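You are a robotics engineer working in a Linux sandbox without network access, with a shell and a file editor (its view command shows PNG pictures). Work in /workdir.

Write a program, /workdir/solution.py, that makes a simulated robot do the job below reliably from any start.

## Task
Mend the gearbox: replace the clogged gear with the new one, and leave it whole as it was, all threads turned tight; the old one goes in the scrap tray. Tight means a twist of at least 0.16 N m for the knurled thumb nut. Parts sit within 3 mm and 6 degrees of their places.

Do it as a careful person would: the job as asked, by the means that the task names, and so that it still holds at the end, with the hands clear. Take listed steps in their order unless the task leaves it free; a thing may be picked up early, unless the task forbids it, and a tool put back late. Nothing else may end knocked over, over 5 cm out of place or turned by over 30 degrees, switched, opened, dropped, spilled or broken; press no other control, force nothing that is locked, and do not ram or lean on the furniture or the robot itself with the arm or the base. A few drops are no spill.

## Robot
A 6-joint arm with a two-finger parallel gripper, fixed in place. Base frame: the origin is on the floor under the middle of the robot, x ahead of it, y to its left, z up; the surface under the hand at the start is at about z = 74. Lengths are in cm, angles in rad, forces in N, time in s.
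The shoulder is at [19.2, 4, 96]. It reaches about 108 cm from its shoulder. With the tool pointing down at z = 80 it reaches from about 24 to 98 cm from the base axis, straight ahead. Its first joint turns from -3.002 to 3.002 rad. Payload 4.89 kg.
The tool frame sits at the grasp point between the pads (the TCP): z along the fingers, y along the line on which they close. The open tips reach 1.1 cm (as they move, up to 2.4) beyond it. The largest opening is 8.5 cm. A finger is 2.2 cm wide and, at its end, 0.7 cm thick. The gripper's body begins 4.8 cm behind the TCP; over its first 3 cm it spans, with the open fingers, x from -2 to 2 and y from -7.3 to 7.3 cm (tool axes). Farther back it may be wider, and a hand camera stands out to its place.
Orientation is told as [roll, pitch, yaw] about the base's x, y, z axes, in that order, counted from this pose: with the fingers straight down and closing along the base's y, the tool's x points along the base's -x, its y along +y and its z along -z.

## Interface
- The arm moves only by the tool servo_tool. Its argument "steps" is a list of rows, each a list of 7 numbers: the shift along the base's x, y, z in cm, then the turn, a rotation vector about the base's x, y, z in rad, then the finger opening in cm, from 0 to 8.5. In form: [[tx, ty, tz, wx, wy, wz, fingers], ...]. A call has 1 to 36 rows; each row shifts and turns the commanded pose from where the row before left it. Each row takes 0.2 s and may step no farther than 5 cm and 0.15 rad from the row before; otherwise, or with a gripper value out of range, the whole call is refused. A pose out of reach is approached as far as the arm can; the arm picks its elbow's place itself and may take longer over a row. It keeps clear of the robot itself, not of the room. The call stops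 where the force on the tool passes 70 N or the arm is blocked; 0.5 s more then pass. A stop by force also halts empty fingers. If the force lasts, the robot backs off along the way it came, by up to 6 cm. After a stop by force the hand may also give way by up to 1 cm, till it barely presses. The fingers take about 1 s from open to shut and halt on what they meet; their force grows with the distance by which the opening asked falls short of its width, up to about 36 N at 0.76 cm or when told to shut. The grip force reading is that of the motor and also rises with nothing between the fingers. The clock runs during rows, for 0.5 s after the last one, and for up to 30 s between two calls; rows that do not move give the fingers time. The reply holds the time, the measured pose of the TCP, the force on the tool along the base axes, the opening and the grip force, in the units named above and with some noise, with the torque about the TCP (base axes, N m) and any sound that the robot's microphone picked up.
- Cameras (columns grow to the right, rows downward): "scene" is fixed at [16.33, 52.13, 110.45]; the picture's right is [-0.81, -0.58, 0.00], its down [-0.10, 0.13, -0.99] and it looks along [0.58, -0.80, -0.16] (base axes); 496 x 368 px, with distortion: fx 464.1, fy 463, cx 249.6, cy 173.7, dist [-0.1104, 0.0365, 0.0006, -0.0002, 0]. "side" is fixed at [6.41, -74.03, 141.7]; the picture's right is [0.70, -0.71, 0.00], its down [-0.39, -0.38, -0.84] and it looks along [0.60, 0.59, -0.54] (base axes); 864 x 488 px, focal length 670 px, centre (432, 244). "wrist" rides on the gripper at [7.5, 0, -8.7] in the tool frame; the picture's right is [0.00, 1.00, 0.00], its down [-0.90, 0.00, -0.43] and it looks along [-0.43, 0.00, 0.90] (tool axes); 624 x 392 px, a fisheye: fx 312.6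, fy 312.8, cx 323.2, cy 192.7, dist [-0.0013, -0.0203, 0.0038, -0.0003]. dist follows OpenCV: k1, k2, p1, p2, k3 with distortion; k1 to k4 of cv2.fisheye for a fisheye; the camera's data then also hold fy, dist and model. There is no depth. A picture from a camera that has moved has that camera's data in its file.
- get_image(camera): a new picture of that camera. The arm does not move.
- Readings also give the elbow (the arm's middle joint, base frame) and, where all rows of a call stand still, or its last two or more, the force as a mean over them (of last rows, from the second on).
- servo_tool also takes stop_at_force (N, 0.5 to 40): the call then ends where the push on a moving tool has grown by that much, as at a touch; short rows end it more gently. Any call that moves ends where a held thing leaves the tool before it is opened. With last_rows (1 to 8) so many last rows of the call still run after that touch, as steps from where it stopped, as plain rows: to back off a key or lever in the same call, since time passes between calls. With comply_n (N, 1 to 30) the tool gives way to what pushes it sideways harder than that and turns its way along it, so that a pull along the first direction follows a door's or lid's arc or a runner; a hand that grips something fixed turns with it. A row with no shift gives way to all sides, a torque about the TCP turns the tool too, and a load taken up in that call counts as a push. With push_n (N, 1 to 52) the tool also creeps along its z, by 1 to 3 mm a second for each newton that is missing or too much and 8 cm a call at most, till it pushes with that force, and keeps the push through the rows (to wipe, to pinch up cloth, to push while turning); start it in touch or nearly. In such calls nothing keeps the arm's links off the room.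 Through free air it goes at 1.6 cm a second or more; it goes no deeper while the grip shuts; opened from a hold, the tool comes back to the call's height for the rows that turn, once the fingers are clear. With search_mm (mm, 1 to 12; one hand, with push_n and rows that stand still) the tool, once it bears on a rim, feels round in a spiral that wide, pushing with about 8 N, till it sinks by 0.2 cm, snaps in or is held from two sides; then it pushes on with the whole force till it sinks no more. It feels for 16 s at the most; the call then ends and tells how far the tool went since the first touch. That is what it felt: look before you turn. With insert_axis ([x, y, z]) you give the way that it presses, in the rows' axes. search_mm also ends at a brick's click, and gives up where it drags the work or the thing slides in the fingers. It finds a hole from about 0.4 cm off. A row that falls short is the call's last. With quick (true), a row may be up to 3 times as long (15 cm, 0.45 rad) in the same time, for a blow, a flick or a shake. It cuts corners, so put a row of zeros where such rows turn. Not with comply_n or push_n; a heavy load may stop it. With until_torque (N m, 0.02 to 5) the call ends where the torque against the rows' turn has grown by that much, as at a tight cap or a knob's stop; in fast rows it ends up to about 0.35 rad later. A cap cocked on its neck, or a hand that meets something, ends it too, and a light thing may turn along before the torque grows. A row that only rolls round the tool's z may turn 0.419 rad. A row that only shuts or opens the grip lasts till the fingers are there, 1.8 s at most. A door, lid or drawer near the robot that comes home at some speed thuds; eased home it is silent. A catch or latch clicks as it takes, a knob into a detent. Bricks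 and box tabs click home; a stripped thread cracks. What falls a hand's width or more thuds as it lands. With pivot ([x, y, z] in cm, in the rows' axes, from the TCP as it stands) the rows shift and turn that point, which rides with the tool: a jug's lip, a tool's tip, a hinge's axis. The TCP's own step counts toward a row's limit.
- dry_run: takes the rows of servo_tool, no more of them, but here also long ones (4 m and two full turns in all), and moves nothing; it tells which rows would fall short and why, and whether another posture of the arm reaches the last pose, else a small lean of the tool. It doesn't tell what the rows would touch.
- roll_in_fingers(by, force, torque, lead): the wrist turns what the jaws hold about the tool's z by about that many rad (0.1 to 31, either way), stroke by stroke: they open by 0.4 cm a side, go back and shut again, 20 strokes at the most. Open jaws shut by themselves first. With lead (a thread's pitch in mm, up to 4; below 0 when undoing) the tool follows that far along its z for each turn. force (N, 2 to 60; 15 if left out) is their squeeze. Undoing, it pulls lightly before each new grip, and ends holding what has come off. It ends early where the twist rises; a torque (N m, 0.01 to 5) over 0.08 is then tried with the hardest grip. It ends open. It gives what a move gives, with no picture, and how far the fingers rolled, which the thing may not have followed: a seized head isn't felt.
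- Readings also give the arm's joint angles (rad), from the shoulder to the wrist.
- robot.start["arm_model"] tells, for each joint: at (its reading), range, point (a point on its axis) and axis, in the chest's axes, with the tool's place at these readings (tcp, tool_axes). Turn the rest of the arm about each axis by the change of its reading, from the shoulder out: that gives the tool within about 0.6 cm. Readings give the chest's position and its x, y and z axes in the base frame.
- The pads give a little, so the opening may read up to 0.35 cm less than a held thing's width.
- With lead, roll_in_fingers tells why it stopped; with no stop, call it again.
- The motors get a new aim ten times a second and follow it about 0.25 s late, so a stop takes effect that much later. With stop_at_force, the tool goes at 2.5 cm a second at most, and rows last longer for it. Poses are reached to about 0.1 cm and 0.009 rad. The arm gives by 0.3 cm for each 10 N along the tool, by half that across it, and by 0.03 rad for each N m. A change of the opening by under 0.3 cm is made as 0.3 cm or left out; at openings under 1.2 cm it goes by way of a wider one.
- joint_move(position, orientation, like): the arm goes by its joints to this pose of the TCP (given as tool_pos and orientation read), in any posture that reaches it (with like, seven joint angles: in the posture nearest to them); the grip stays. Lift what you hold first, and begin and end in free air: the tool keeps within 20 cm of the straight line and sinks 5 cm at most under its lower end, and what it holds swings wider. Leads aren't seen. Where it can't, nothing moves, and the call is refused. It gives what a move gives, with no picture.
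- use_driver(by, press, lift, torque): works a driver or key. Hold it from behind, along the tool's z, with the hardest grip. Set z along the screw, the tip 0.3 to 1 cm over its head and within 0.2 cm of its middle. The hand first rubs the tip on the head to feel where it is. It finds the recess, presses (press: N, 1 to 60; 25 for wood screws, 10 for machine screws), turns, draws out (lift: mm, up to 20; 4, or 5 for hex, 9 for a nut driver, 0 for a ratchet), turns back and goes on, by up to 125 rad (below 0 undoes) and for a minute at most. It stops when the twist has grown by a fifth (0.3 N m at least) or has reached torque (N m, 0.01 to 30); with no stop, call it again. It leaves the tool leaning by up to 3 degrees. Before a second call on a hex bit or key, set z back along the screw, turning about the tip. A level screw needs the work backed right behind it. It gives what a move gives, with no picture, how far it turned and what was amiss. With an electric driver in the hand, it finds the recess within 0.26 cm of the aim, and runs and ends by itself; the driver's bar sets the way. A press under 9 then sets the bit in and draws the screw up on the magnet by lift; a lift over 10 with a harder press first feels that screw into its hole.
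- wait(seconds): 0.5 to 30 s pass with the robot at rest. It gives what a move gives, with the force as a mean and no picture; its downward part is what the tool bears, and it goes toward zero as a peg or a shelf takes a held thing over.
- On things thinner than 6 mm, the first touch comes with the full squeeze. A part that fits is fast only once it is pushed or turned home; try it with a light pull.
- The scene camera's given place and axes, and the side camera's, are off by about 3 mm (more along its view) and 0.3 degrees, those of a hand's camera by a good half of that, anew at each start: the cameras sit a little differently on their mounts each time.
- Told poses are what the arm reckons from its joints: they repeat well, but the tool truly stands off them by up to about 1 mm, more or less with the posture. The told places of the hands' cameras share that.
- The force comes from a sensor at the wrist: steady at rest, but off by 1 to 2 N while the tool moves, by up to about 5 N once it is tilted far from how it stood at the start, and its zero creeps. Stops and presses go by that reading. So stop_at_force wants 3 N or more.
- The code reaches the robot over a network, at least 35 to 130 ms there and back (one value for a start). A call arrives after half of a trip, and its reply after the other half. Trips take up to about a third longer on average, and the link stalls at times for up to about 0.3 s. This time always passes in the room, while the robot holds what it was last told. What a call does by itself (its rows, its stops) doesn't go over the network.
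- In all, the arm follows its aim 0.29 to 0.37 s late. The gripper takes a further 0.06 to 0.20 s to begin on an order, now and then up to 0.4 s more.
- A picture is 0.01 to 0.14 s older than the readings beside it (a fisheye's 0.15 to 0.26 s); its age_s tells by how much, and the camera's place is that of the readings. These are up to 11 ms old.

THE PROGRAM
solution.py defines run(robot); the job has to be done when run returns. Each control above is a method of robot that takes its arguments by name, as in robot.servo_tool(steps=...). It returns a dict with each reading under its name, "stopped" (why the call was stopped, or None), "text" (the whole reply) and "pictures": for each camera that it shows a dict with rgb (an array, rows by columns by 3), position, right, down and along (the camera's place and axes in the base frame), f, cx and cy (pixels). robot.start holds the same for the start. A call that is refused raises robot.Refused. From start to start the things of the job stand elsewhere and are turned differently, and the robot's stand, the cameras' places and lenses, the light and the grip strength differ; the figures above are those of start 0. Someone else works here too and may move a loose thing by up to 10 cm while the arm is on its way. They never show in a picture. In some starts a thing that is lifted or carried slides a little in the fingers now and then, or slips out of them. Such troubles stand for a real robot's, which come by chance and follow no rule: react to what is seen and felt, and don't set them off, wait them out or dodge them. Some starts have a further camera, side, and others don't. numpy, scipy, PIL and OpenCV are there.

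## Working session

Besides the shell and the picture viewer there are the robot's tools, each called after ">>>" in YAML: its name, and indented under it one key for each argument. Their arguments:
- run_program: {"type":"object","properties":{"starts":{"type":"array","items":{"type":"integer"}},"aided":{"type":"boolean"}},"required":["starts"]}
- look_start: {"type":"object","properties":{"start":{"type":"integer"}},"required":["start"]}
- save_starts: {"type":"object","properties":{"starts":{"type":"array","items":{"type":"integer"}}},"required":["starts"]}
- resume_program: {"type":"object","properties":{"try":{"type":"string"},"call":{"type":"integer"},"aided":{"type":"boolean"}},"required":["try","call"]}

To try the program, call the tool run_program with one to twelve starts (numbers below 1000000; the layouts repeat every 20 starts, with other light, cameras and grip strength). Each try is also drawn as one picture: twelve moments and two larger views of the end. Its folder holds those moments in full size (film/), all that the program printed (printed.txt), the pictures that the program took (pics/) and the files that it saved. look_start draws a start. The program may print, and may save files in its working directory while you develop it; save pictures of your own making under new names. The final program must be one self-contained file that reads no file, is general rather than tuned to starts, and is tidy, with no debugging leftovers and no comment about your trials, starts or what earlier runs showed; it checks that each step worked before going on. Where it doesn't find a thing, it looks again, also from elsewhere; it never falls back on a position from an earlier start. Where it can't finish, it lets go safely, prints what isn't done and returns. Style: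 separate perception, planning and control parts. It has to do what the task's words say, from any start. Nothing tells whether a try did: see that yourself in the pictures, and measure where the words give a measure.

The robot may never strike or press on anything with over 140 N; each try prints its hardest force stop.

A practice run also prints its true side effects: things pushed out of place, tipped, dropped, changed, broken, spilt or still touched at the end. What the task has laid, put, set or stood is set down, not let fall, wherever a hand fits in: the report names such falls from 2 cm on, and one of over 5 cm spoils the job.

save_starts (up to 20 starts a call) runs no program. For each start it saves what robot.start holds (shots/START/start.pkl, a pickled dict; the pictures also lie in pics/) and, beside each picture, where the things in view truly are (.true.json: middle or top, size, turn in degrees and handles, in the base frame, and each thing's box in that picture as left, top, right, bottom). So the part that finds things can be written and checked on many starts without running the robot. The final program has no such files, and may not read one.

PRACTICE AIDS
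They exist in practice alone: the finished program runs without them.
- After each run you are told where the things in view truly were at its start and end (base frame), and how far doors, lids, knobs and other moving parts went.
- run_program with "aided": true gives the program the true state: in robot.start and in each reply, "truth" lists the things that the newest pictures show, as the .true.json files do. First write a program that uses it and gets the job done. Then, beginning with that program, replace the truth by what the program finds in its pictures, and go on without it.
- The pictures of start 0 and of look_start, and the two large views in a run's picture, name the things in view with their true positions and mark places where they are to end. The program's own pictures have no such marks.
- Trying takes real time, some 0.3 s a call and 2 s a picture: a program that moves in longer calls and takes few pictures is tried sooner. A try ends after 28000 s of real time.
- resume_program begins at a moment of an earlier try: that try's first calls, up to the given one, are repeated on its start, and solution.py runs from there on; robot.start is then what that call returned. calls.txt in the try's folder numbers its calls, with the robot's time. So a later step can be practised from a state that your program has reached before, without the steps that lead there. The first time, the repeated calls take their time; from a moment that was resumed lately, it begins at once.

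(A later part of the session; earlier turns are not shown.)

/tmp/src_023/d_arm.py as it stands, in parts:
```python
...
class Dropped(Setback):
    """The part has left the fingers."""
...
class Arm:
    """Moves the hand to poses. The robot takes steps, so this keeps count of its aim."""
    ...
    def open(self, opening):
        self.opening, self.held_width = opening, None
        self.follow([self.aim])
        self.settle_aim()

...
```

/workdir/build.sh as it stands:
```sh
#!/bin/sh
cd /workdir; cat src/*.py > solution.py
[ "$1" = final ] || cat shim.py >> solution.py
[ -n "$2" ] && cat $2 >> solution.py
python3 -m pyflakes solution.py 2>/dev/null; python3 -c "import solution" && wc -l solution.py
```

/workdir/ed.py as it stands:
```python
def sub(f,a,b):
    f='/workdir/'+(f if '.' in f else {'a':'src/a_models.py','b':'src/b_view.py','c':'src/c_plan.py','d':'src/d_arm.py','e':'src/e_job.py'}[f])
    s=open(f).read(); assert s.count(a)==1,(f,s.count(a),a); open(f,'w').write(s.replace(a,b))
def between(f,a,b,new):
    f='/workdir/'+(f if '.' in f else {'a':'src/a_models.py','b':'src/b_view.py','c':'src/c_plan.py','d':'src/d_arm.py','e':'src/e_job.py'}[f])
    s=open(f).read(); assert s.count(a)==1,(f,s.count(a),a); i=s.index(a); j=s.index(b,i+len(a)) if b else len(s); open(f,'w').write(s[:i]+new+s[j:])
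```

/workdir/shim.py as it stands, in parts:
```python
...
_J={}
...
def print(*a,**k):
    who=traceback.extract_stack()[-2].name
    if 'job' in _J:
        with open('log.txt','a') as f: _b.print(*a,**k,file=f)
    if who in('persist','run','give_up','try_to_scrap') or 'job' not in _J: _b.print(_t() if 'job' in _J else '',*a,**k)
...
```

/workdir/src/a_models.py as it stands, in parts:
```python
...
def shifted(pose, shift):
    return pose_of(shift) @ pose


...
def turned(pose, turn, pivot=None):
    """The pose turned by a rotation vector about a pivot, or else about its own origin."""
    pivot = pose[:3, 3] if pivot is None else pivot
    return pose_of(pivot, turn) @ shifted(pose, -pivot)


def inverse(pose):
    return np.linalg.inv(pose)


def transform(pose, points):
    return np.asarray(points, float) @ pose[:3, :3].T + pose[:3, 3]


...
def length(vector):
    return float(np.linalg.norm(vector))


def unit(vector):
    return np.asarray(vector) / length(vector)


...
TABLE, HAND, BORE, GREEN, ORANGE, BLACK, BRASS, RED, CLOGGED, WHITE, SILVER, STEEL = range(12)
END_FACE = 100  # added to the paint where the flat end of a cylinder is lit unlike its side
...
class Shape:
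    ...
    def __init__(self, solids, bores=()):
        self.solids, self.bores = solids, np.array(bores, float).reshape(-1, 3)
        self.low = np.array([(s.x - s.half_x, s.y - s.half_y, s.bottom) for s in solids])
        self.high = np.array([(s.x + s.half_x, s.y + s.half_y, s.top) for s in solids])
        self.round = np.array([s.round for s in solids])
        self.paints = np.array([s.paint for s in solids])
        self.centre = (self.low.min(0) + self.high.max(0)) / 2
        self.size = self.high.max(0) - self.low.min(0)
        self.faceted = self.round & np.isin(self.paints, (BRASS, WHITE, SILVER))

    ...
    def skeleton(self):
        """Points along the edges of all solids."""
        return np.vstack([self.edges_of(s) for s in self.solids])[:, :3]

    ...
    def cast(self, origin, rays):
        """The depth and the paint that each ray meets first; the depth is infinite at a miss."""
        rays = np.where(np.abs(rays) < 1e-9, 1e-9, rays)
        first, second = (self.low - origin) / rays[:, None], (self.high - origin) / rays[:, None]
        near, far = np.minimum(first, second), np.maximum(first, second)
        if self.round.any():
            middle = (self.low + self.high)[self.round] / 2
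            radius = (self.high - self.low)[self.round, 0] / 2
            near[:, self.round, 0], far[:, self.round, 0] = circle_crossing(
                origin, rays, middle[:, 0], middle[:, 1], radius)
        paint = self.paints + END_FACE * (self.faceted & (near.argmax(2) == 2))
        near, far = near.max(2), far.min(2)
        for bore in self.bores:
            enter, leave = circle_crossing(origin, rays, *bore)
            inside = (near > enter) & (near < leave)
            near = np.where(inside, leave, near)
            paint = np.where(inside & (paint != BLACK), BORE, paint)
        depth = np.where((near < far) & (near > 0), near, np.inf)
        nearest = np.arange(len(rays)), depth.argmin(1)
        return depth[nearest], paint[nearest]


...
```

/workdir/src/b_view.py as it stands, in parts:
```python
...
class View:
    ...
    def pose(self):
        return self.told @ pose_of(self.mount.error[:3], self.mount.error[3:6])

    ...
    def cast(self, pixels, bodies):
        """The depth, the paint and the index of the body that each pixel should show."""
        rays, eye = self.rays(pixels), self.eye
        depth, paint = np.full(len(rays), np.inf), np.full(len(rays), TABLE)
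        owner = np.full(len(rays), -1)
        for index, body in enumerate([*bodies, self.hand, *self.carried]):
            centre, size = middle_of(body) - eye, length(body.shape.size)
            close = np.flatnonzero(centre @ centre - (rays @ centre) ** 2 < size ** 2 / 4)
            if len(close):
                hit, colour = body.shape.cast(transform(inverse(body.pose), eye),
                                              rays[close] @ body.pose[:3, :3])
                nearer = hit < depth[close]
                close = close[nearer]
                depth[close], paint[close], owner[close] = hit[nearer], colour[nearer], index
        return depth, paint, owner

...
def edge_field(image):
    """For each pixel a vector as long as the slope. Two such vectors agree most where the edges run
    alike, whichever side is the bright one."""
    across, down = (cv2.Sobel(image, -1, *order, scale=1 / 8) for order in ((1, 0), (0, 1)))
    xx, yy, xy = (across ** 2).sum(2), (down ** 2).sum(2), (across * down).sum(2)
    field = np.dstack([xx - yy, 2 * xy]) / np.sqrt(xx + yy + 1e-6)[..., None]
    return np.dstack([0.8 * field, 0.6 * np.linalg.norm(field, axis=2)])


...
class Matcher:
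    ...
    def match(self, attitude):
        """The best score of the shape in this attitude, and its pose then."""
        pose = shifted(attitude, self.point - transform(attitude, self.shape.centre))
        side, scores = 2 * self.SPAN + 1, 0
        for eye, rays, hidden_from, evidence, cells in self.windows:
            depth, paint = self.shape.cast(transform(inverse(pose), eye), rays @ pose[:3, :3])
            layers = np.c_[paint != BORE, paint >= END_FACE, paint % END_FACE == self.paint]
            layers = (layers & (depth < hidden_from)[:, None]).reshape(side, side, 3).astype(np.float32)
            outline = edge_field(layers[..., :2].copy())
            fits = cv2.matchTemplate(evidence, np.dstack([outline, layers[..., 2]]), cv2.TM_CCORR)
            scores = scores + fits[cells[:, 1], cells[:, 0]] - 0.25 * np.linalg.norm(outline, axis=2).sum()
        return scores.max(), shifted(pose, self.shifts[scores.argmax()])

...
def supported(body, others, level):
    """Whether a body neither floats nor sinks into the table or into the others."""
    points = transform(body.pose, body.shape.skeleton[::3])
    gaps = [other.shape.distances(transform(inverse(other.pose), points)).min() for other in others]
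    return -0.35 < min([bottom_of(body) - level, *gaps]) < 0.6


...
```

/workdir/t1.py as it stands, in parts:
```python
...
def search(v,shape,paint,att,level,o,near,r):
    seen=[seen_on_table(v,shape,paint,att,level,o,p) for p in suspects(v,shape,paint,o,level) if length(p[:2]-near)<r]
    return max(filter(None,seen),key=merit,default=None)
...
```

```bash
cd /workdir; python3 - <<'E'
from ed import *
sub('b',"""    field = np.dstack([xx - yy, 2 * xy]) / np.sqrt(xx + yy + 1e-6)[..., None]
    return np.dstack([0.8 * field, 0.6 * np.linalg.norm(field, axis=2)])""","""    return np.dstack([xx - yy, 2 * xy]) / np.sqrt(xx + yy + 1e-6)[..., None]""")
sub('b','''"""For each pixel a vector as long as the slope. Two such vectors agree most where the edges run
    alike, whichever side is the bright one."""''','''"""For each pixel a vector as long as the slope, at twice its angle: so either side may be bright."""''')
sub('b',"- 0.25 * np.linalg.norm(outline","- 0.15 * np.linalg.norm(outline")
sub('a',"""        self.paints = np.array([s.paint for s in solids])
""","""        self.paints = np.array([s.paint for s in solids])
        self.sharp = np.array([s.sharp for s in solids])
""")
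sub('a','''"""The depth and the paint that each ray meets first; the depth is infinite at a miss."""''','''"""The depth, the paint and the solid that each ray meets first; a miss is infinitely deep."""''')
sub('a',"return depth[nearest], paint[nearest]","return depth[nearest], paint[nearest], nearest[1]")
sub('b',"""                hit, colour = body.shape.cast(transform(inverse(body.pose), eye),
                                              rays""","""                hit, colour, _ = body.shape.cast(transform(inverse(body.pose), eye),
                                                 rays""")
between('b',"            depth, paint = self.shape.cast(transform(inverse(pose), eye)","            scores = scores +","""            depth, paint, solid = self.shape.cast(transform(inverse(pose), eye), rays @ pose[:3, :3])
            sharp = self.shape.sharp[solid] & (paint != BORE)
            layers = np.c_[paint % END_FACE == self.paint, paint == BORE, sharp, sharp & (paint >= END_FACE)]
            layers = (layers & (depth < hidden_from)[:, None]).reshape(side, side, -1).astype(np.float32)
            outline = edge_field(layers[..., 1:].copy())
            fits = cv2.matchTemplate(evidence, np.dstack([outline, layers[..., 0]]), cv2.TM_CCORR)
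""")
sub('b',"""    points = transform(body.pose, body.shape.skeleton[::3])
    gaps""","""    points = transform(body.pose, np.vstack([body.shape.skeleton[::3], (body.shape.low + body.shape.high) / 2]))
    gaps""")
E
(python3 t10.py '022*' 4 0; python3 t9.py '023*') | grep -v "scrap tray" > /tmp/o1 & (python3 t10.py '022*' 4 1; python3 t9.py '022*') | grep -v "scrap tray" >/tmp/o2; wait; cut -c1-100 /tmp/o1 /tmp/o2
```

```text
{'bracket2': '6/6', 'gear32': '10/10', 'nut64': '38/38', 'tray2': '16/26', 'cover2': '7/7', 'gear64'
023_start12 4 second thumb | true tilt 51 | err 0.09 tilt 52 e 0.83 c 0.40 | 5s | old None
023_start12 7 second thumb | true tilt 51 | err 0.13 tilt 52 e 0.86 c 0.39 | 4s | old None
023_start12 12 second thumb | true tilt 51 | err 0.12 tilt 52 e 0.78 c 0.40 | 5s | old None
023_start12 15 second thumb | not there | None | 5s | old None
023_start12 25 second thumb | not there | None | 6s | old None
023_start12 38 second thumb | true tilt 51 | err 0.06 tilt 52 e 0.83 c 0.42 | 5s | old None
023_start12 41 second thumb | true tilt 51 | err 0.09 tilt 52 e 0.85 c 0.35 | 4s | old None
023_start12 46 second thumb | true tilt 51 | err 0.08 tilt 52 e 0.76 c 0.39 | 5s | old None
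023_start12 49 second thumb | not there | None | 5s | old None
023_start12 62 second thumb | not there | None | 5s | old None
{'nut64': '41/41', 'gear64': '8/8', 'tray2': '12/21', 'cover2': '7/7', 'guide1': '10/10', 'bracket2'
022_start12 9 second thumb | not there | None | 6s | old ilt 0.48 e 0.77 c 0.96
022_start13 23 clogged gear | true tilt 90 | err 0.06 tilt 90 e 0.85 c 0.83 | 2s | old ilt 1.57 e 0.
022_start13 37 clogged gear | true tilt 90 | err 0.16 tilt 90 e 0.93 c 0.95 | 2s | old ilt 1.57 e 0.
022_start15 22 clogged gear | true tilt 0 | err 0.09 tilt 0 e 0.95 c 0.91 | 2s | old ilt 0.00 e 0.61
022_start15 34 filament gui | true tilt 0 | err 0.03 tilt 0 e 0.98 c 0.99 | 10s | old lt 0.00 e 0.98
022_start15 44 gear cover | true tilt 0 | err 0.08 tilt 0 e 0.98 c 0.98 | 6s | old lt 0.00 e 0.98 c 
022_start15 57 first thumb  | true tilt 0 | err 0.11 tilt 0 e 0.83 c 0.77 | 3s | old ilt 0.00 e 0.83
022_start15 64 second thumb | not there | None | 4s | old None
022_start15 68 second thumb | not there | None | 6s | old ilt 1.66 e 0.76 c 0.90
022_start15 73 second thumb | true tilt 0 | err 0.07 tilt 0 e 0.78 c 0.77 | 3s | old ilt 0.00 e 0.78
022_start4 10 second thumb | true tilt 69 | err 0.07 tilt 67 e 0.74 c 0.45 | 3s | old ilt 1.20 e 0.7
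022_start4 15 second thumb | true tilt 69 | err 0.10 tilt 67 e 0.77 c 0.49 | 3s | old ilt 1.21 e 0.8
022_start4 19 second thumb | true tilt 0 | err 0.07 tilt 0 e 0.75 c 0.75 | 3s | old ilt 0.00 e 0.75 
022_start5 38 gear cover | true tilt 0 | err 0.08 tilt 0 e 0.93 c 0.99 | 7s | old lt 0.00 e 0.95 c 0
022_start8 42 second thumb | true tilt 0 | err 0.07 tilt 0 e 0.75 c 0.76 | 3s | old ilt 0.00 e 0.74 
```

```bash
cd /workdir; grep -h -B3 "DROP" runs/022*/printed.txt | grep "DROP\|grip" | cut -c1-110; cat >> shim.py <<'E'
_follow=Arm.follow
def _inject(self,poses,**stops):
    j=_J.get('job'); cfg=globals().get('INJECT')
    if cfg and j.scene.held and not j.scene.held.mounted and not stops and length((poses[-1]-self.aim)[:2,3])>6 and self.aim[2,3]>90:
        rng=_J.setdefault('rng',np.random.default_rng(int(np.asarray(self.robot.start['pictures']['wrist']['rgb']).sum())+cfg.get('seed',0)))
        name=j.scene.held.name; done=_J.setdefault('dropped',[])
        if done.count(name)<cfg.get('each',1) and len(done)<cfg.get('most',99) and rng.random()<cfg['p'].get(name.split()[-1] if 'gear'!=name.split()[-1] else name,0):
            done.append(name); k=int(rng.integers(1,len(poses)-1)); _follow(self,poses[:k])
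            axis=unit(np.r_[rng.normal(size=2),0])*(rng.random()<cfg.get('tilted',.6))*rng.uniform(.2,.7); base=self.aim
            _follow(self,[turned(base,axis*s) for s in np.linspace(.15,1,7)])
            self.opening=min(8.5,self.width+2); self.held_width=None
            _follow(self,[shifted(self.aim,(p-base)[:3,3]) for p in poses[k:k+3]]+[]); _follow(self,[self.aim]*3); _follow(self,[turned(self.aim,-axis*s) for s in np.linspace(.15,1,7)])
            raise Dropped('injected')
    return _follow(self,poses,**stops)
Arm.follow=_inject
E
cat > /tmp/extra.py <<'E'
INJECT=dict(p={'nut':.3,'bracket':.5,'cover':.5,'large gear':.5,'guide':.5,'clogged gear':.4,'new gear':.7},each=1)
E
./build.sh dev /tmp/extra.py
```

```text
[422.3] grip 1.76 35.0 miss [-0.006 -0.01   0.08 ]
[427.7] DROP clogged gear at [73.08, -14.92, 91.62] stopped in row 5: the held thing left the tool; the comman
[53.2] grip 2.38 43.1 miss [0.037 0.013 0.02 ]
[148.4] DROP second thumb nut at [58.18, -21.0, 91.5] stopped in row 13: the held thing left the tool; the com
[375.8] grip 2.8 33.8 miss [-0.039  0.046 -0.08 ]
[378.2] DROP filament guide at [70.41, -5.01, 84.19] stopped in row 2: the held thing left the tool; the comma
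[431.5] grip 1.76 33.5 miss [0.051 0.019 0.03 ]
[439.6] DROP clogged gear at [71.91, -25.96, 91.76] stopped in row 10: the held thing left the tool; the comma
[422.7] DROP clogged gear at [69.06, -39.91, 82.89] stopped in row 5: the held thing left the tool; the comman
[560.5] grip 2.81 31.4 miss [ 0.029  0.038 -0.042]
[563.4] DROP filament guide at [62.65, 16.71, 90.02] stopped in row 6: the held thing left the tool; the comma
[691.8] grip 5.4 31.5 miss [0.022 0.003 0.027]
[695.1] DROP gear cover at [54.07, -31.01, 91.52] stopped in row 8: the held thing left the tool; the commande
[56.2] grip 2.35 30.3 miss [ 0.031 -0.049  0.05 ]
[149.2] DROP second thumb nut at [53.11, -24.96, 81.3] stopped in row 6: the held thing left the tool; the com
1934 solution.py
```

```bash
cd /workdir; python3 - <<'E'
from ed import *
sub('shim.py',"length((poses[-1]-self.aim)[:2,3])>6 and self.aim[2,3]>90:","length((poses[-1]-self.aim)[:3,3])>3 and len(poses)>3 and max(self.aim[2,3],poses[-1][2,3])>88:")
sub('shim.py',"*rng.uniform(.2,.7); base","*rng.uniform(.2,.7)*(self.aim[2,3]>91); base")
E
cat > /tmp/extra.py <<'E'
INJECT=dict(p={'nut':.1,'bracket':.2,'cover':.2,'large gear':.2,'guide':.2,'clogged gear':.2,'new gear':.4},each=1,tilted=.7)
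E
./build.sh dev /tmp/extra.py
```

```text
1934 solution.py
```

>>> run_program:
  starts: [16,17,18,19,0,1,2,3,24,27,30,32]
  aided: true

```text
start 16: the program ran to its end; ended at 1878 s after 833 calls; force stops 0; side effects: none; picture: runs/024_start16/film.png
truly, at the start (base frame, cm): new gear middle [50.4, -9.3, 74.7], turned 155.0 degrees; filament guide middle [63.0, -10.7, 80.7], turned -90.0 degrees; large reduction gear middle [63.0, -10.0, 82.4], turned -90.0 degrees; gear cover middle [63.0, -10.0, 82.6], turned -90.0 degrees; bracket fan middle [63.0, -10.0, 84.4], turned -90.0 degrees; knurled thumb nut middle [58.8, -10.0, 85.2], turned -90.0 degrees; knurled thumb nut middle [67.2, -10.0, 85.2], turned -90.0 degrees; scrap tray top [69.0, -40.0, 74.4], turned -90.0 degrees
truly, at the end (base frame, cm): new gear middle [63.0, -10.0, 80.5], turned 6.0 degrees; filament guide middle [63.0, -10.7, 80.7], turned -90.0 degrees; large reduction gear middle [63.0, -10.0, 82.4], turned -23.0 degrees; gear cover middle [63.0, -10.0, 82.6], turned -90.0 degrees; bracket fan middle [63.0, -10.0, 84.4], turned -90.0 degrees; knurled thumb nut middle [58.8, -9.9, 85.2], turned -118.0 degrees; knurled thumb nut middle [67.2, -9.9, 85.2], turned 89.0 degrees; clogged gear middle [68.7, -39.9, 75.1], turned -150.0 degrees; scrap tray top [69.0, -40.0, 74.4], turned -90.0 degrees; scrap tray middle [69.0, -40.0, 75.5], turned -90.0 degrees; leaflet middle [95.8, -18.7, 87.3], turned -96.0 degrees
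[149.7] take off the second thumb nut: injected
[205.1] take off the second thumb nut: it slipped out of the fingers
[332.6] take off the second thumb nut: it slipped out of the fingers
[508.7] take off the fan bracket: injected
[570.2] take off the gear cover: injected
[661.2] take off the filament guide: injected
[723.0] take off the filament guide: it had to be drawn into the open first
[783.2] take off the filament guide: it had to be drawn into the open first
[843.9] take off the filament guide: it had to be drawn into the open first
[984.9] fit the new gear: it slipped out of the fingers
[1032.0] fit the new gear: injected
[1161.6] fit the large gear: injected
[1436.6] fit the first thumb nut: injected
[1878.1] The gearbox is mended.

start 17: the program ran to its end; ended at 1271 s after 579 calls; force stops 0; side effects: none; picture: runs/024_start17/film.png
truly, at the start (base frame, cm): new gear middle [68.6, -26.6, 74.7], turned 35.0 degrees; filament guide middle [73.0, -15.7, 80.7], turned -90.0 degrees; large reduction gear middle [73.0, -15.0, 82.4], turned -90.0 degrees; gear cover middle [73.0, -15.0, 82.6], turned -90.0 degrees; bracket fan middle [73.0, -15.0, 84.4], turned -90.0 degrees; knurled thumb nut middle [68.8, -15.0, 85.2], turned -90.0 degrees; knurled thumb nut middle [77.2, -15.0, 85.2], turned -90.0 degrees; scrap tray top [79.0, -45.0, 74.4], turned -90.0 degrees
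truly, at the end (base frame, cm): new gear middle [73.0, -15.0, 80.5], turned 93.0 degrees; filament guide middle [73.0, -15.7, 80.7], turned -90.0 degrees; large reduction gear middle [73.0, -15.0, 82.4], turned -91.0 degrees; gear cover middle [73.1, -15.0, 82.6], turned -90.0 degrees; bracket fan middle [73.0, -15.0, 84.4], turned -90.0 degrees; knurled thumb nut middle [68.8, -15.0, 85.2], turned -89.0 degrees; knurled thumb nut middle [77.2, -15.0, 85.2], turned 49.0 degrees; clogged gear middle [78.6, -44.9, 75.1], turned -149.0 degrees; scrap tray top [79.0, -45.0, 74.4], turned -90.0 degrees; scrap tray middle [79.0, -45.0, 75.5], turned -90.0 degrees; leaflet middle [105.9, -20.7, 87.3], turned -98.0 degrees
[268.4] take off the first thumb nut: injected
[530.9] take off the gear cover: injected
[712.7] take off the large gear: injected
[842.0] fit the new gear: injected
[1270.6] The gearbox is mended.

start 18: the program ran to its end; ended at 1069 s after 521 calls; force stops 0; side effects: none; picture: runs/024_start18/film.png
truly, at the start (base frame, cm): new gear middle [46.9, -11.5, 74.7], turned 15.0 degrees; filament guide middle [63.0, -10.7, 80.7], turned -90.0 degrees; large reduction gear middle [63.0, -10.0, 82.4], turned -90.0 degrees; gear cover middle [63.0, -10.0, 82.6], turned -90.0 degrees; bracket fan middle [63.0, -10.0, 84.4], turned -90.0 degrees; knurled thumb nut middle [58.8, -10.0, 85.2], turned -90.0 degrees; knurled thumb nut middle [67.2, -10.0, 85.2], turned -90.0 degrees; clogged gear middle [63.0, -10.0, 80.5], turned -90.0 degrees; scrap tray top [69.0, -40.0, 74.4], turned -90.0 degrees
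truly, at the end (base frame, cm): new gear middle [63.0, -9.9, 80.5], turned 65.0 degrees; filament guide middle [63.0, -10.6, 80.7], turned -90.0 degrees; large reduction gear middle [63.0, -9.9, 82.4], turned -136.0 degrees; gear cover middle [63.0, -9.9, 82.6], turned -90.0 degrees; bracket fan middle [62.9, -9.9, 84.4], turned -90.0 degrees; knurled thumb nut middle [58.8, -9.9, 85.2], turned -29.0 degrees; knurled thumb nut middle [67.2, -10.0, 85.2], turned 0.0 degrees; clogged gear middle [68.5, -39.9, 75.3], turned 0.0 degrees; scrap tray top [69.0, -40.0, 74.4], turned -90.0 degrees; scrap tray middle [69.0, -40.0, 75.5], turned -90.0 degrees; leaflet middle [91.5, -14.0, 87.3], turned -89.0 degrees
[291.3] take off the fan bracket: the gear cover came up with it
[407.0] take off the filament guide: injected
[469.9] scrap the clogged gear: injected
[583.9] fit the new gear: injected
[586.5] fit the new gear: it lies on its seat
[657.4] fit the large gear: injected
[1068.7] The gearbox is mended.

start 19: the program ran to its end; ended at 1139 s after 540 calls; force stops 0; side effects: none; picture: runs/024_start19/film.png
truly, at the start (base frame, cm): new gear middle [52.2, -17.1, 74.7], turned -123.0 degrees; filament guide middle [63.0, -10.7, 80.7], turned -90.0 degrees; large reduction gear middle [63.0, -10.0, 82.4], turned -90.0 degrees; gear cover middle [63.0, -10.0, 82.6], turned -90.0 degrees; bracket fan middle [63.0, -10.0, 84.4], turned -90.0 degrees; knurled thumb nut middle [58.8, -10.0, 85.2], turned -90.0 degrees; knurled thumb nut middle [67.2, -10.0, 85.2], turned -90.0 degrees; clogged gear middle [63.0, -10.0, 80.5], turned -90.0 degrees; scrap tray top [69.0, -40.0, 74.4], turned -90.0 degrees
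truly, at the end (base frame, cm): new gear middle [63.0, -9.9, 80.5], turned 110.0 degrees; filament guide middle [63.0, -10.7, 80.7], turned -90.0 degrees; large reduction gear middle [63.0, -10.0, 82.4], turned -89.0 degrees; gear cover middle [63.1, -9.9, 82.6], turned -90.0 degrees; bracket fan middle [63.1, -10.0, 84.4], turned -90.0 degrees; knurled thumb nut middle [58.8, -9.9, 85.2], turned -17.0 degrees; knurled thumb nut middle [67.2, -10.0, 85.2], turned 6.0 degrees; clogged gear middle [68.6, -40.4, 75.1], turned -150.0 degrees; scrap tray top [69.0, -40.0, 74.4], turned -90.0 degrees; scrap tray middle [69.0, -40.0, 75.5], turned -90.0 degrees
[155.7] take off the second thumb nut: injected
[425.5] take off the fan bracket: injected
[517.7] take off the large gear: injected
[578.1] take off the filament guide: injected
[674.8] fit the new gear: injected
[1138.9] The gearbox is mended.

start 0: the program ran to its end; ended at 1834 s after 854 calls; force stops 0; side effects: none; picture: runs/024_start0/film.png
truly, at the start (base frame, cm): new gear middle [63.8, -30.4, 74.7], turned 106.0 degrees; filament guide middle [63.0, -15.7, 80.7], turned -90.0 degrees; large reduction gear middle [63.0, -15.0, 82.4], turned -90.0 degrees; gear cover middle [63.0, -15.0, 82.6], turned -90.0 degrees; bracket fan middle [63.0, -15.0, 84.4], turned -90.0 degrees; knurled thumb nut middle [58.8, -15.0, 85.2], turned -90.0 degrees; knurled thumb nut middle [67.2, -15.0, 85.2], turned -90.0 degrees; clogged gear middle [63.0, -15.0, 80.5], turned -90.0 degrees; scrap tray top [69.0, -45.0, 74.4], turned -90.0 degrees
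truly, at the end (base frame, cm): new gear middle [63.0, -15.0, 80.5], turned 158.0 degrees; filament guide middle [63.0, -15.7, 80.7], turned -90.0 degrees; large reduction gear middle [63.0, -15.0, 82.4], turned -91.0 degrees; gear cover middle [63.0, -15.0, 82.6], turned -90.0 degrees; bracket fan middle [63.0, -15.0, 84.4], turned 90.0 degrees; knurled thumb nut middle [58.8, -14.9, 85.2], turned -4.0 degrees; knurled thumb nut middle [67.2, -15.0, 85.2], turned -124.0 degrees; clogged gear middle [68.6, -44.9, 75.1], turned -138.0 degrees; scrap tray top [69.0, -45.0, 74.4], turned -90.0 degrees; scrap tray middle [69.0, -45.0, 75.5], turned -90.0 degrees
[260.3] take off the first thumb nut: injected
[388.8] take off the first thumb nut: it slipped out of the fingers
[771.5] take off the fan bracket: injected
[967.9] take off the large gear: injected
[970.5] take off the large gear: it lies on its seat
[1021.6] take off the filament guide: injected
[1098.3] take off the filament guide: it slipped out of the fingers
[1173.9] take off the filament guide: it had to be drawn into the open first
[1362.5] scrap the clogged gear: injected
[1374.5] scrap the clogged gear: it lies on its seat
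[1426.4] fit the new gear: injected
[1833.5] The gearbox is mended.

start 1: the program ran to its end; ended at 723 s after 348 calls; force stops 0; side effects: ex drive on the floor; picture: runs/024_start1/film.png
truly, at the start (base frame, cm): new gear middle [66.8, -17.1, 74.7], turned -135.0 degrees; filament guide middle [58.0, -10.7, 80.7], turned -90.0 degrees; large reduction gear middle [58.0, -10.0, 82.4], turned -90.0 degrees; gear cover middle [58.0, -10.0, 82.6], turned -90.0 degrees; bracket fan middle [58.0, -10.0, 84.4], turned -90.0 degrees; knurled thumb nut middle [53.8, -10.0, 85.2], turned -90.0 degrees; knurled thumb nut middle [62.2, -10.0, 85.2], turned -90.0 degrees; scrap tray top [64.0, -40.0, 74.4], turned -90.0 degrees
truly, at the end (base frame, cm): new gear middle [117.1, -131.0, 0.7], turned 37.0 degrees; filament guide middle [40.3, 13.1, 74.9], turned -90.0 degrees; large reduction gear middle [36.6, -18.0, 74.9], turned -90.0 degrees; gear cover middle [42.1, 0.1, 75.1], turned -90.0 degrees; bracket fan middle [54.6, 8.1, 74.7], turned -90.0 degrees; knurled thumb nut middle [43.2, -11.5, 75.2], turned -101.0 degrees; knurled thumb nut middle [52.6, -24.0, 75.2], turned -102.0 degrees; clogged gear middle [63.7, -40.3, 75.1], turned -150.0 degrees; scrap tray top [64.0, -40.0, 74.4], turned -90.0 degrees; leaflet middle [99.7, -1.6, 87.3], turned -96.0 degrees
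[327.8] take off the gear cover: injected
[609.2] fit the new gear: injected
[722.9] Stopped: the new gear wasn't found. Not done: fit the new gear, fit the filament guide, fit the large gear, fit the gear cover, fit the fan bracket, fit the first thumb nut, fit the second thumb nut, see that the clogged gear is in the tray.

start 2: the program ran to its end; ended at 1396 s after 627 calls; force stops 0; side effects: none; picture: runs/024_start2/film.png
truly, at the start (base frame, cm): new gear middle [79.8, -3.4, 74.7], turned 88.0 degrees; filament guide middle [63.0, -10.7, 80.7], turned -90.0 degrees; large reduction gear middle [63.0, -10.0, 82.4], turned -90.0 degrees; gear cover middle [63.0, -10.0, 82.6], turned -90.0 degrees; bracket fan middle [63.0, -10.0, 84.4], turned -90.0 degrees; knurled thumb nut middle [58.8, -10.0, 85.2], turned -90.0 degrees; knurled thumb nut middle [67.2, -10.0, 85.2], turned -90.0 degrees; scrap tray top [69.0, -40.0, 74.4], turned -90.0 degrees; scrap tray middle [69.0, -40.0, 75.5], turned -90.0 degrees
truly, at the end (base frame, cm): new gear middle [63.0, -10.0, 80.5], turned -176.0 degrees; filament guide middle [63.1, -10.7, 80.7], turned -90.0 degrees; large reduction gear middle [63.0, -9.9, 82.4], turned -91.0 degrees; gear cover middle [63.0, -10.0, 82.6], turned -90.0 degrees; bracket fan middle [63.0, -10.0, 84.4], turned -90.0 degrees; knurled thumb nut middle [58.8, -10.0, 85.2], turned -1.0 degrees; knurled thumb nut middle [67.2, -10.0, 85.2], turned 4.0 degrees; clogged gear middle [69.0, -40.1, 75.1], turned -150.0 degrees; scrap tray top [69.0, -40.0, 74.4], turned -90.0 degrees; scrap tray middle [69.0, -40.0, 75.5], turned -90.0 degrees; leaflet middle [93.9, -16.4, 87.3], turned -95.0 degrees
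[299.3] take off the fan bracket: injected
[359.9] take off the fan bracket: it had to be drawn into the open first
[459.8] take off the large gear: injected
[515.4] take off the filament guide: injected
[735.1] fit the new gear: injected
[1053.7] fit the fan bracket: it had to be drawn into the open first
[1111.8] fit the fan bracket: it had to be drawn into the open first
[1396.0] The gearbox is mended.

start 3: the program ran to its end; ended at 1510 s after 695 calls; force stops 0; side effects: ex clogged was dropped, not set down; picture: runs/024_start3/film.png
truly, at the start (base frame, cm): new gear middle [62.0, -40.8, 74.7], turned -75.0 degrees; filament guide middle [53.0, -20.7, 80.7], turned -90.0 degrees; large reduction gear middle [53.0, -20.0, 82.4], turned -90.0 degrees; gear cover middle [53.0, -20.0, 82.6], turned -90.0 degrees; bracket fan middle [53.0, -20.0, 84.4], turned -90.0 degrees; knurled thumb nut middle [48.8, -20.0, 85.2], turned -90.0 degrees; knurled thumb nut middle [57.2, -20.0, 85.2], turned -90.0 degrees; scrap tray top [59.0, -50.0, 74.4], turned -90.0 degrees
truly, at the end (base frame, cm): new gear middle [53.0, -20.0, 80.5], turned -122.0 degrees; filament guide middle [53.0, -20.7, 80.7], turned -90.0 degrees; large reduction gear middle [53.0, -19.9, 82.4], turned -59.0 degrees; gear cover middle [53.0, -20.0, 82.6], turned -90.0 degrees; bracket fan middle [53.0, -20.0, 84.4], turned -90.0 degrees; knurled thumb nut middle [48.8, -20.0, 85.2], turned 68.0 degrees; knurled thumb nut middle [57.2, -19.9, 85.2], turned -8.0 degrees; clogged gear middle [58.5, -50.5, 75.1], turned -137.0 degrees; scrap tray top [59.0, -50.1, 74.4], turned -91.0 degrees; scrap tray middle [59.0, -50.1, 75.5], turned -91.0 degrees
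[319.3] take off the gear cover: it slipped out of the fingers
[443.2] take off the filament guide: injected
[508.7] scrap the clogged gear: injected
[562.7] fit the new gear: it slipped out of the fingers
[648.7] fit the filament guide: it slipped out of the fingers
[726.7] fit the filament guide: the arm fell short of its goal
[796.9] fit the large gear: it has shifted in the fingers
[826.8] fit the large gear: injected
[1040.7] fit the first thumb nut: injected
[1363.9] fit the second thumb nut: injected
[1509.8] The gearbox is mended.

start 24: the program ran to its end; ended at 951 s after 417 calls; force stops 0; side effects: none; picture: runs/024_start24/film.png
truly, at the start (base frame, cm): new gear middle [65.8, -13.9, 74.7], turned 37.0 degrees; filament guide middle [68.0, -25.7, 80.7], turned -90.0 degrees; large reduction gear middle [68.0, -25.0, 82.4], turned -90.0 degrees; gear cover middle [68.0, -25.0, 82.6], turned -90.0 degrees; bracket fan middle [68.0, -25.0, 84.4], turned -90.0 degrees; knurled thumb nut middle [63.8, -25.0, 85.2], turned -90.0 degrees; knurled thumb nut middle [72.2, -25.0, 85.2], turned -90.0 degrees; clogged gear middle [68.0, -25.0, 80.5], turned -90.0 degrees; scrap tray top [74.0, -55.0, 74.4], turned -90.0 degrees
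truly, at the end (base frame, cm): new gear middle [65.8, -13.9, 74.7], turned 37.0 degrees; filament guide middle [68.0, -25.7, 80.7], turned -90.0 degrees; large reduction gear middle [68.0, -25.0, 82.4], turned -90.0 degrees; gear cover middle [68.0, -25.0, 82.6], turned -90.0 degrees; bracket fan middle [68.0, -25.0, 84.4], turned -90.0 degrees; knurled thumb nut middle [52.9, -25.5, 75.2], turned -91.0 degrees; knurled thumb nut middle [71.2, -25.0, 85.2], turned 6.0 degrees; clogged gear middle [68.0, -25.0, 80.5], turned -90.0 degrees; scrap tray top [74.0, -55.0, 74.4], turned -90.0 degrees; leaflet middle [100.1, -20.9, 87.3], turned -79.0 degrees; scrap tray middle [74.0, -55.0, 75.5], turned -90.0 degrees
[253.8] take off the first thumb nut: injected
[951.1] Stopped: the first thumb nut wasn't found. Not done: take off the first thumb nut, take off the fan bracket, take off the gear cover, take off the large gear, take off the filament guide, scrap the clogged gear, fit the new gear, fit the filament guide, fit the large gear, fit the gear cover, fit the fan bracket, fit the first thumb nut, fit the second thumb nut, see that the clogged gear is in the tray.

start 27: the program ran to its end; ended at 924 s after 459 calls; force stops 0; side effects: none; picture: runs/024_start27/film.png
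truly, at the start (base frame, cm): new gear middle [69.7, -16.3, 74.7], turned 134.0 degrees; filament guide middle [73.0, -5.7, 80.7], turned -90.0 degrees; large reduction gear middle [73.0, -5.0, 82.4], turned -90.0 degrees; gear cover middle [73.0, -5.0, 82.6], turned -90.0 degrees; bracket fan middle [73.0, -5.0, 84.4], turned -90.0 degrees; knurled thumb nut middle [68.8, -5.0, 85.2], turned -90.0 degrees; knurled thumb nut middle [77.2, -5.0, 85.2], turned -90.0 degrees; scrap tray top [79.0, -35.0, 74.4], turned -90.0 degrees
truly, at the end (base frame, cm): new gear middle [73.0, -4.9, 80.5], turned 164.0 degrees; filament guide middle [72.9, -5.7, 80.7], turned -90.0 degrees; large reduction gear middle [73.0, -5.0, 82.4], turned -90.0 degrees; gear cover middle [73.1, -5.0, 82.6], turned -90.0 degrees; bracket fan middle [73.0, -5.0, 84.4], turned -90.0 degrees; knurled thumb nut middle [68.8, -4.9, 85.2], turned -19.0 degrees; knurled thumb nut middle [77.2, -4.9, 85.2], turned -14.0 degrees; clogged gear middle [78.6, -35.1, 75.1], turned -133.0 degrees; scrap tray top [79.0, -35.0, 74.4], turned -90.0 degrees; scrap tray middle [79.0, -35.0, 75.5], turned -90.0 degrees; leaflet middle [104.5, -6.4, 87.3], turned -74.0 degrees
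[152.1] take off the second thumb nut: injected
[319.7] take off the fan bracket: injected
[322.1] take off the fan bracket: it lies on its seat
[436.3] take off the filament guide: injected
[498.4] scrap the clogged gear: injected
[507.6] scrap the clogged gear: it lies on its seat
[571.1] fit the new gear: injected
[573.7] fit the new gear: it lies on its seat
[923.8] The gearbox is mended.

start 30: the program ran to its end; ended at 1293 s after 611 calls; force stops 0; side effects: none; picture: runs/024_start30/film.png
truly, at the start (base frame, cm): new gear middle [83.9, -23.7, 74.7], turned 71.0 degrees; filament guide middle [73.0, -15.7, 80.7], turned -90.0 degrees; large reduction gear middle [73.0, -15.0, 82.4], turned -90.0 degrees; gear cover middle [73.0, -15.0, 82.6], turned -90.0 degrees; bracket fan middle [73.0, -15.0, 84.4], turned -90.0 degrees; knurled thumb nut middle [68.8, -15.0, 85.2], turned -90.0 degrees; knurled thumb nut middle [77.2, -15.0, 85.2], turned -90.0 degrees; scrap tray top [79.0, -45.0, 74.4], turned -90.0 degrees
truly, at the end (base frame, cm): new gear middle [73.0, -15.0, 80.5], turned -136.0 degrees; filament guide middle [72.9, -15.7, 80.7], turned -90.0 degrees; large reduction gear middle [73.0, -15.0, 82.4], turned -90.0 degrees; gear cover middle [73.0, -15.0, 82.6], turned 90.0 degrees; bracket fan middle [73.0, -15.0, 84.4], turned -90.0 degrees; knurled thumb nut middle [68.8, -15.0, 85.2], turned -112.0 degrees; knurled thumb nut middle [77.2, -15.0, 85.2], turned -116.0 degrees; clogged gear middle [78.6, -45.4, 75.1], turned -150.0 degrees; scrap tray top [79.0, -45.0, 74.4], turned -90.0 degrees; scrap tray middle [79.0, -45.0, 75.5], turned -90.0 degrees; leaflet middle [103.9, -15.5, 87.3], turned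 -82.0 degrees
[321.6] take off the gear cover: injected
[499.1] take off the large gear: injected
[553.9] take off the filament guide: injected
[690.9] fit the new gear: injected
[1293.4] The gearbox is mended.

start 32: the program ran to its end; ended at 617 s after 317 calls; force stops 0; side effects: none; picture: runs/024_start32/film.png
truly, at the start (base frame, cm): new gear middle [74.3, -33.7, 74.7], turned -27.0 degrees; filament guide middle [68.0, -25.7, 80.7], turned -90.0 degrees; large reduction gear middle [68.0, -25.0, 82.4], turned -90.0 degrees; gear cover middle [68.0, -25.0, 82.6], turned -90.0 degrees; bracket fan middle [68.0, -25.0, 84.4], turned -90.0 degrees; knurled thumb nut middle [63.8, -25.0, 85.2], turned -90.0 degrees; knurled thumb nut middle [72.2, -25.0, 85.2], turned -90.0 degrees; scrap tray top [74.0, -55.0, 74.4], turned -90.0 degrees
truly, at the end (base frame, cm): new gear middle [94.9, -28.4, 75.2], turned 67.0 degrees; filament guide middle [74.2, 5.2, 74.9], turned 129.0 degrees; large reduction gear middle [55.4, -37.1, 74.9], turned -90.0 degrees; gear cover middle [51.9, -14.5, 75.1], turned -90.0 degrees; bracket fan middle [50.8, -27.0, 74.7], turned -90.0 degrees; knurled thumb nut middle [64.0, -10.5, 75.2], turned -92.0 degrees; knurled thumb nut middle [64.5, -39.6, 75.2], turned -98.0 degrees; clogged gear middle [73.7, -55.4, 75.1], turned -150.0 degrees; scrap tray top [74.0, -54.9, 74.4], turned -90.0 degrees; leaflet middle [97.8, -14.5, 87.3], turned -90.0 degrees
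[290.6] take off the fan bracket: injected
[293.7] take off the fan bracket: it lies on its seat
[406.5] take off the filament guide: injected
[512.5] fit the new gear: injected
[617.1] Stopped: the new gear wasn't found. Not done: fit the new gear, fit the filament guide, fit the large gear, fit the gear cover, fit the fan bracket, fit the first thumb nut, fit the second thumb nut, see that the clogged gear is in the tray.
```

```bash
cd /workdir; cat > lg.py <<'E'
import sys,re
d,a,b=sys.argv[1],float(sys.argv[2]),float(sys.argv[3]); t=0
for l in open(f'runs/{d}/log.txt'):
    l=re.sub(r'( tw [-0-9.]+ ?(stop)?)+','',l.rstrip()); m=re.match(r'\[([\d.]+)\]',l)
    if m: t=float(m[1])
    if a<=t<=b and not l.startswith('   in hand') and not (len(sys.argv)>4 and re.search(sys.argv[4],l)):
        l=re.sub(r'(\d\.\d\d)\d',r'\1',l); l=re.sub(r' +',' ',l).replace(' thumb nut',' nut').replace('[ ','[').replace(', ',',')
        print(l[:175])
E
python3 lg.py 024_start16 655 930; echo; python3 lg.py 024_start0 255 770 'touch|grip '
```

```text
[661.2] DROP filament guide at [65.42,-10.0,91.66] None of: [3.31,-2.61] chest position: [-0.0,0.01,95.99] chest axes: [[1.0,0.0,0.0],[0.0,1.0,0.0],[0.0,0.0,1.0]]
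[662.3] == s13 take off the filament guide
 p38 on_seat filament guide: d [-0.04 -0.04 -0.63] w [-0. 0.00 -0.00] e 0.23 c 0.02 [([61.3,-20.8,74.9],-90.0,0)]
 p39 leads filament guide: [[61.4,-20.4,74.9]] [([61.3,-20.8,74.9],-90.0,0)]
 p42 anyhow 3 views at [60.89 -20.33 74.85]: [61.22 -20.81 74.85] yaw 0.01 tilt 0.00 e 0.94 c 0.98 cpu 11
[691.0] located filament guide [61.22 -20.81 74.85] yaw 0.00 tilt 0.00 [([61.3,-20.8,74.9],-90.0,0)]
 p43 confirm: d [0.03 -0.01 -0. ] w [-0. 0.00 0. ] e 0.97 c 0.97
[709.8] located filament guide [61.26 -20.82 74.85] yaw 0.00 tilt 0.00 [([61.3,-20.8,74.9],-90.0,0)]
[716.8] touch(4) at [61.32,-20.83,78.13] left 1.26 [0.3,-1.0,-0.2]
take off the filament guide: it had to be drawn into the open first
[724.3] == s14 take off the filament guide
 p44 leads filament guide: [[61.8,-20.4,74.9]] [([61.8,-20.9,74.9],-89.0,0)]
 p47 anyhow 3 views at [61.36 -20.39 74.85]: [61.71 -20.88 74.85] yaw 0.01 tilt 0.00 e 0.96 c 0.98 cpu 13
[751.3] located filament guide [61.71 -20.88 74.85] yaw 0.01 tilt 0.00 [([61.8,-20.9,74.9],-89.0,0)]
 p48 confirm: d [0.05 0.02 -0. ] w [-0. 0.00 -0.00] e 0.98 c 0.98
[770.2] located filament guide [61.76 -20.85 74.85] yaw 0.00 tilt 0.00 [([61.8,-20.9,74.9],-89.0,0)]
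[777.0] touch(4) at [61.75,-20.88,78.13] left 1.27 [-0.1,-0.9,-0.6]
take off the filament guide: it had to be drawn into the open first
[784.5] == s15 take off the filament guide
 p49 leads filament guide: [[61.9,-20.4,74.9]] [([61.9,-20.9,74.9],-89.0,0)]
 p52 anyhow 3 views at [61.47 -20.39 74.85]: [61.79 -20.87 74.85] yaw 0.01 tilt 0.00 e 0.97 c 0.98 cpu 11
[811.5] located filament guide [61.79 -20.87 74.85] yaw 0.01 tilt 0.00 [([61.9,-20.9,74.9],-89.0,0)]
 p53 confirm: d [0.03 -0.00 -0. ] w [-0. 0.00 -0. ] e 0.97 c 0.98
[830.8] located filament guide [61.82 -20.88 74.85] yaw 0.00 tilt 0.00 [([61.9,-20.9,74.9],-89.0,0)]
[837.7] touch(4) at [61.78,-20.92,78.13] left 1.27 [0.6,-0.7,-0.3]
take off the filament guide: it had to be drawn into the open first
[845.0] == s16 take off the filament guide
 p54 leads filament guide: [[62.0,-20.4,74.9]] [([62.0,-20.9,74.9],-89.0,0)]
 p57 anyhow 3 views at [68.36 -20.68 74.85]: [70.38 -21.17 74.85] yaw 0.02 tilt 0.00 e 0.97 c 0.97 cpu 19
[872.1] located filament guide [70.38 -21.17 74.85] yaw 0.02 tilt 0.00 [([70.5,-21.2,74.9],-89.0,0)]
 p58 confirm: d [0.05 -0.02 -0. ] w [-0. 0.00 0. ] e 0.98 c 0.98
[897.4] located filament guide [70.43 -21.20 74.85] yaw 0.02 tilt 0.00 [([70.5,-21.2,74.9],-89.0,0)]
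[907.5] grip 2.81 41.0 miss [-0.03 0.02 -0.08]
[921.9] touch(3.5) at [40.53,-6.78,76.92] left 1.93 [-0.3,-0.8,0.4]
 p59 confirm: d [-0.03 -0.00 -0. ] w [0. 0.00 -0.00] e 0.97 c 0.98
[929.6] located filament guide [38.02 -7.52 74.85] yaw -0.00 tilt 0.00 [([38.1,-7.5,74.9],-90.0,0)]
[929.6] == s17 scrap the clogged gear

[260.3] DROP first nut at [51.02,-23.97,81.32] None of: [3.66,-2.26] chest position: [-0.0,-0.01,96.01] chest axes: [[1.0,0.0,0.0],[0.0,1.0,0.0],[0.0,0.0,1.0]]
[261.3] == s04 take off the first nut
 p8 leads first nut: [[52.6,-22.2,75.2],[50.5,-33.4,75.2],[60.8,-16.3,86.3],[64.2,-45.8,75.7]] [([47.9,-14.9,75.2],-96.0,0),([50.3,-33.3,75.2],90.0,180)]
 p12 anyhow 3 views at [50.34 -33.19 75.24]: [50.33 -33.26 75.24] yaw 2.40 tilt 3.14 e 0.90 c 0.66 cpu 2
[293.6] located first nut [50.33 -33.26 75.24] yaw 2.39 tilt 3.14 [([47.9,-14.9,75.2],-96.0,0),([50.3,-33.3,75.2],90.0,180)]
 p13 confirm: d [-0.00 0.02 0. ] w [0. -0. 0.] e 0.91 c 0.67
[304.4] located first nut [50.33 -33.24 75.24] yaw 2.39 tilt 3.14 [([47.9,-14.9,75.2],-96.0,0),([50.3,-33.3,75.2],90.0,180)]
[318.2] free grasp first nut w 1.2 lean 1.05 heading -0.12 -> tilt 1.57 lean 0.52
 p14 leads first nut: [[54.5,5.7,75.2],[60.9,-11.7,83.2],[64.2,-41.6,75.2]] [([47.9,-14.9,75.2],-96.0,0),([54.1,5.4,75.2],152.0,90)]
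 p17 anyhow 3 views at [54.54 5.72 75.24]: [54.14 5.46 75.19 ] yaw 2.66 tilt 1.57 e 0.69 c 0.51 cpu 3
[365.6] located first nut [54.14 5.46 75.19 ] yaw 2.66 tilt 1.57 [([47.9,-14.9,75.2],-96.0,0),([54.1,5.4,75.2],152.0,90)]
[381.9] free grasp first nut w 2.35 lean 0.79 heading 1.09 -> tilt 0.0 lean 0.79
take off the first nut: it slipped out of the fingers
[388.8] DROP first nut at [47.24,-32.89,92.04] stopped in row 20: the held thing left the tool; the commanded pose is now the measured one 0,0.001,1.0]] heard: thud stopped in
[390.8] == s05 take off the first nut
 p18 leads first nut: [[64.1,-42.4,75.8]] [([47.9,-14.9,75.2],-96.0,0),([53.6,-23.0,75.1],140.0,69)]
 p21 anyhow 3 views at [64.50 -44.84 75.24]: None cpu 13
 p22 leads first nut: [[53.9,-23.2,75.2],[64.3,-44.3,75.4]] [([47.9,-14.9,75.2],-96.0,0),([53.6,-23.0,75.1],140.0,69)]
 p25 anyhow 3 views at [53.90 -22.98 75.24]: [53.58 -22.96 75.04] yaw -0.66 tilt 1.17 e 0.73 c 0.36 cpu 5
[453.1] located first nut [53.58 -22.96 75.04] yaw -0.66 tilt 1.17 [([47.9,-14.9,75.2],-96.0,0),([53.6,-23.0,75.1],140.0,69)]
 p26 confirm: d [0.03 -0.00 0. ] w [0. -0. -0.00] e 0.78 c 0.23
 p26 spot first nut: None
 p27 leads first nut: [[53.9,-22.9,75.2],[60.9,-16.4,86.3],[64.3,-44.6,75.4],[78.8,-28.2,75.2]] [([47.9,-14.9,75.2],-96.0,0),([53.6,-23.0,75.1],140.0,69)]
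 p30 anyhow 3 views at [53.62 -23.2 75.24]: None cpu 3
 p33 anyhow 3 views at [62.21 -17.71 82.77]: None cpu 9
 p36 anyhow 3 views at [64.48 -44.90 75.24]: None cpu 4
 p37 leads first nut: [[53.8,-23.2,75.2],[60.3,-11.8,81.0],[68.3,-38.1,75.2],[61.5,-15.9,86.3],[64.3,-44.5,75.2]] [([47.9,-14.9,75.2],-96.0,0),([53.6,-23.0,75.1],140.0,69)]
 p40 leads first nut: [[53.9,-23.0,75.2],[60.5,-15.3,86.3],[78.5,-73.9,75.2]] [([47.9,-14.9,75.2],-96.0,0),([53.6,-23.0,75.1],140.0,69)]
 p41 leads first nut: [[27.1,-1.1,75.2],[27.2,-53.2,75.2]] [([47.9,-14.9,75.2],-96.0,0),([53.6,-23.0,75.1],140.0,69)]
 p43 leads first nut: [[61.6,-17.0,86.3],[64.4,-44.7,75.4]] [([47.9,-14.9,75.2],-96.0,0),([53.6,-23.0,75.1],140.0,69)]
 p44 leads first nut: [[53.8,-23.0,75.2],[68.9,-38.6,75.2],[62.5,-16.7,86.3]] [([47.9,-14.9,75.2],-96.0,0),([53.6,-23.0,75.1],140.0,69)]
 p45 leads first nut: [[53.7,-23.4,75.2],[69.4,-38.0,75.2]] [([47.9,-14.9,75.2],-96.0,0),([53.6,-23.0,75.1],140.0,69)]
 p46 leads first nut: [[61.2,-13.5,86.3],[64.3,-44.6,75.2],[54.3,36.6,75.2]] [([47.9,-14.9,75.2],-96.0,0),([53.6,-23.0,75.1],140.0,69)]
 p48 leads first nut: [[63.9,-44.7,75.4]] [([47.9,-14.9,75.2],-96.0,0),([53.6,-23.0,75.1],140.0,69)]
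 p49 leads first nut: [[64.2,-45.0,75.7],[79.7,-27.7,75.2]] [([47.9,-14.9,75.2],-96.0,0),([53.6,-23.0,75.1],140.0,69)]
 p51 leads first nut: [] [([47.9,-14.9,75.2],-96.0,0),([53.6,-23.0,75.1],140.0,69)]
 p52 leads first nut: [] [([47.9,-14.9,75.2],-96.0,0),([53.6,-23.0,75.1],140.0,69)]
 p53 leads first nut: [[54.0,-22.8,75.2],[61.1,-16.2,86.3],[64.3,-44.6,75.5]] [([47.9,-14.9,75.2],-96.0,0),([53.6,-23.0,75.1],140.0,69)]
 p56 anyhow 3 views at [53.90 -22.98 75.24]: [53.58 -22.97 75.04] yaw -0.60 tilt 1.17 e 0.73 c 0.37 cpu 3
[658.5] located first nut [53.58 -22.97 75.04] yaw -0.59 tilt 1.17 [([47.9,-14.9,75.2],-96.0,0),([53.6,-23.0,75.1],140.0,69)]
[674.2] free grasp first nut w 2.35 lean 0.26 heading 0.97 -> tilt 0.0 lean 0.91
 p57 leads first nut: [[46.5,-0.9,75.2],[64.0,-43.8,75.9]] [([47.9,-14.9,75.2],-96.0,0),([46.1,-0.9,75.2],140.0,0)]
 p60 anyhow 3 views at [46.76 -0.88 75.24]: [46.14 -0.88 75.24] yaw 0.64 tilt 0.00 e 0.77 c 0.76 cpu 3
[720.0] located first nut [46.14 -0.88 75.24] yaw 0.63 tilt 0.00 [([47.9,-14.9,75.2],-96.0,0),([46.1,-0.9,75.2],140.0,0)]
 p61 confirm: d [0.00 0.02 0. ] w [-0. -0. -0.00] e 0.82 c 0.78
 p61 spot first nut: [51.01 -23.95 74.01 ] yaw -0.00 tilt 0.00 e 0.83 c 0.77
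[750.8] located first nut [51.01 -23.98 75.24] yaw 0.58 tilt 0.00 [([47.9,-14.9,75.2],-96.0,0),([51.0,-24.0,75.2],137.0,0)]
[750.8] == s06 take off the fan bracket
 p62 on_seat large gear: d [0. 0. 0.] w [0. 0. 0.] e 0.00 c 0.00 [([63.0,-15.0,82.4],-90.0,0)]
 p62 on_seat gear cover: d [0.06 0.01 -0.11] w [-0.00 0.00 -0.00] e 0.82 c 0.93 [([63.0,-15.0,82.6],-90.0,0)]
take off the fan bracket: injected
```

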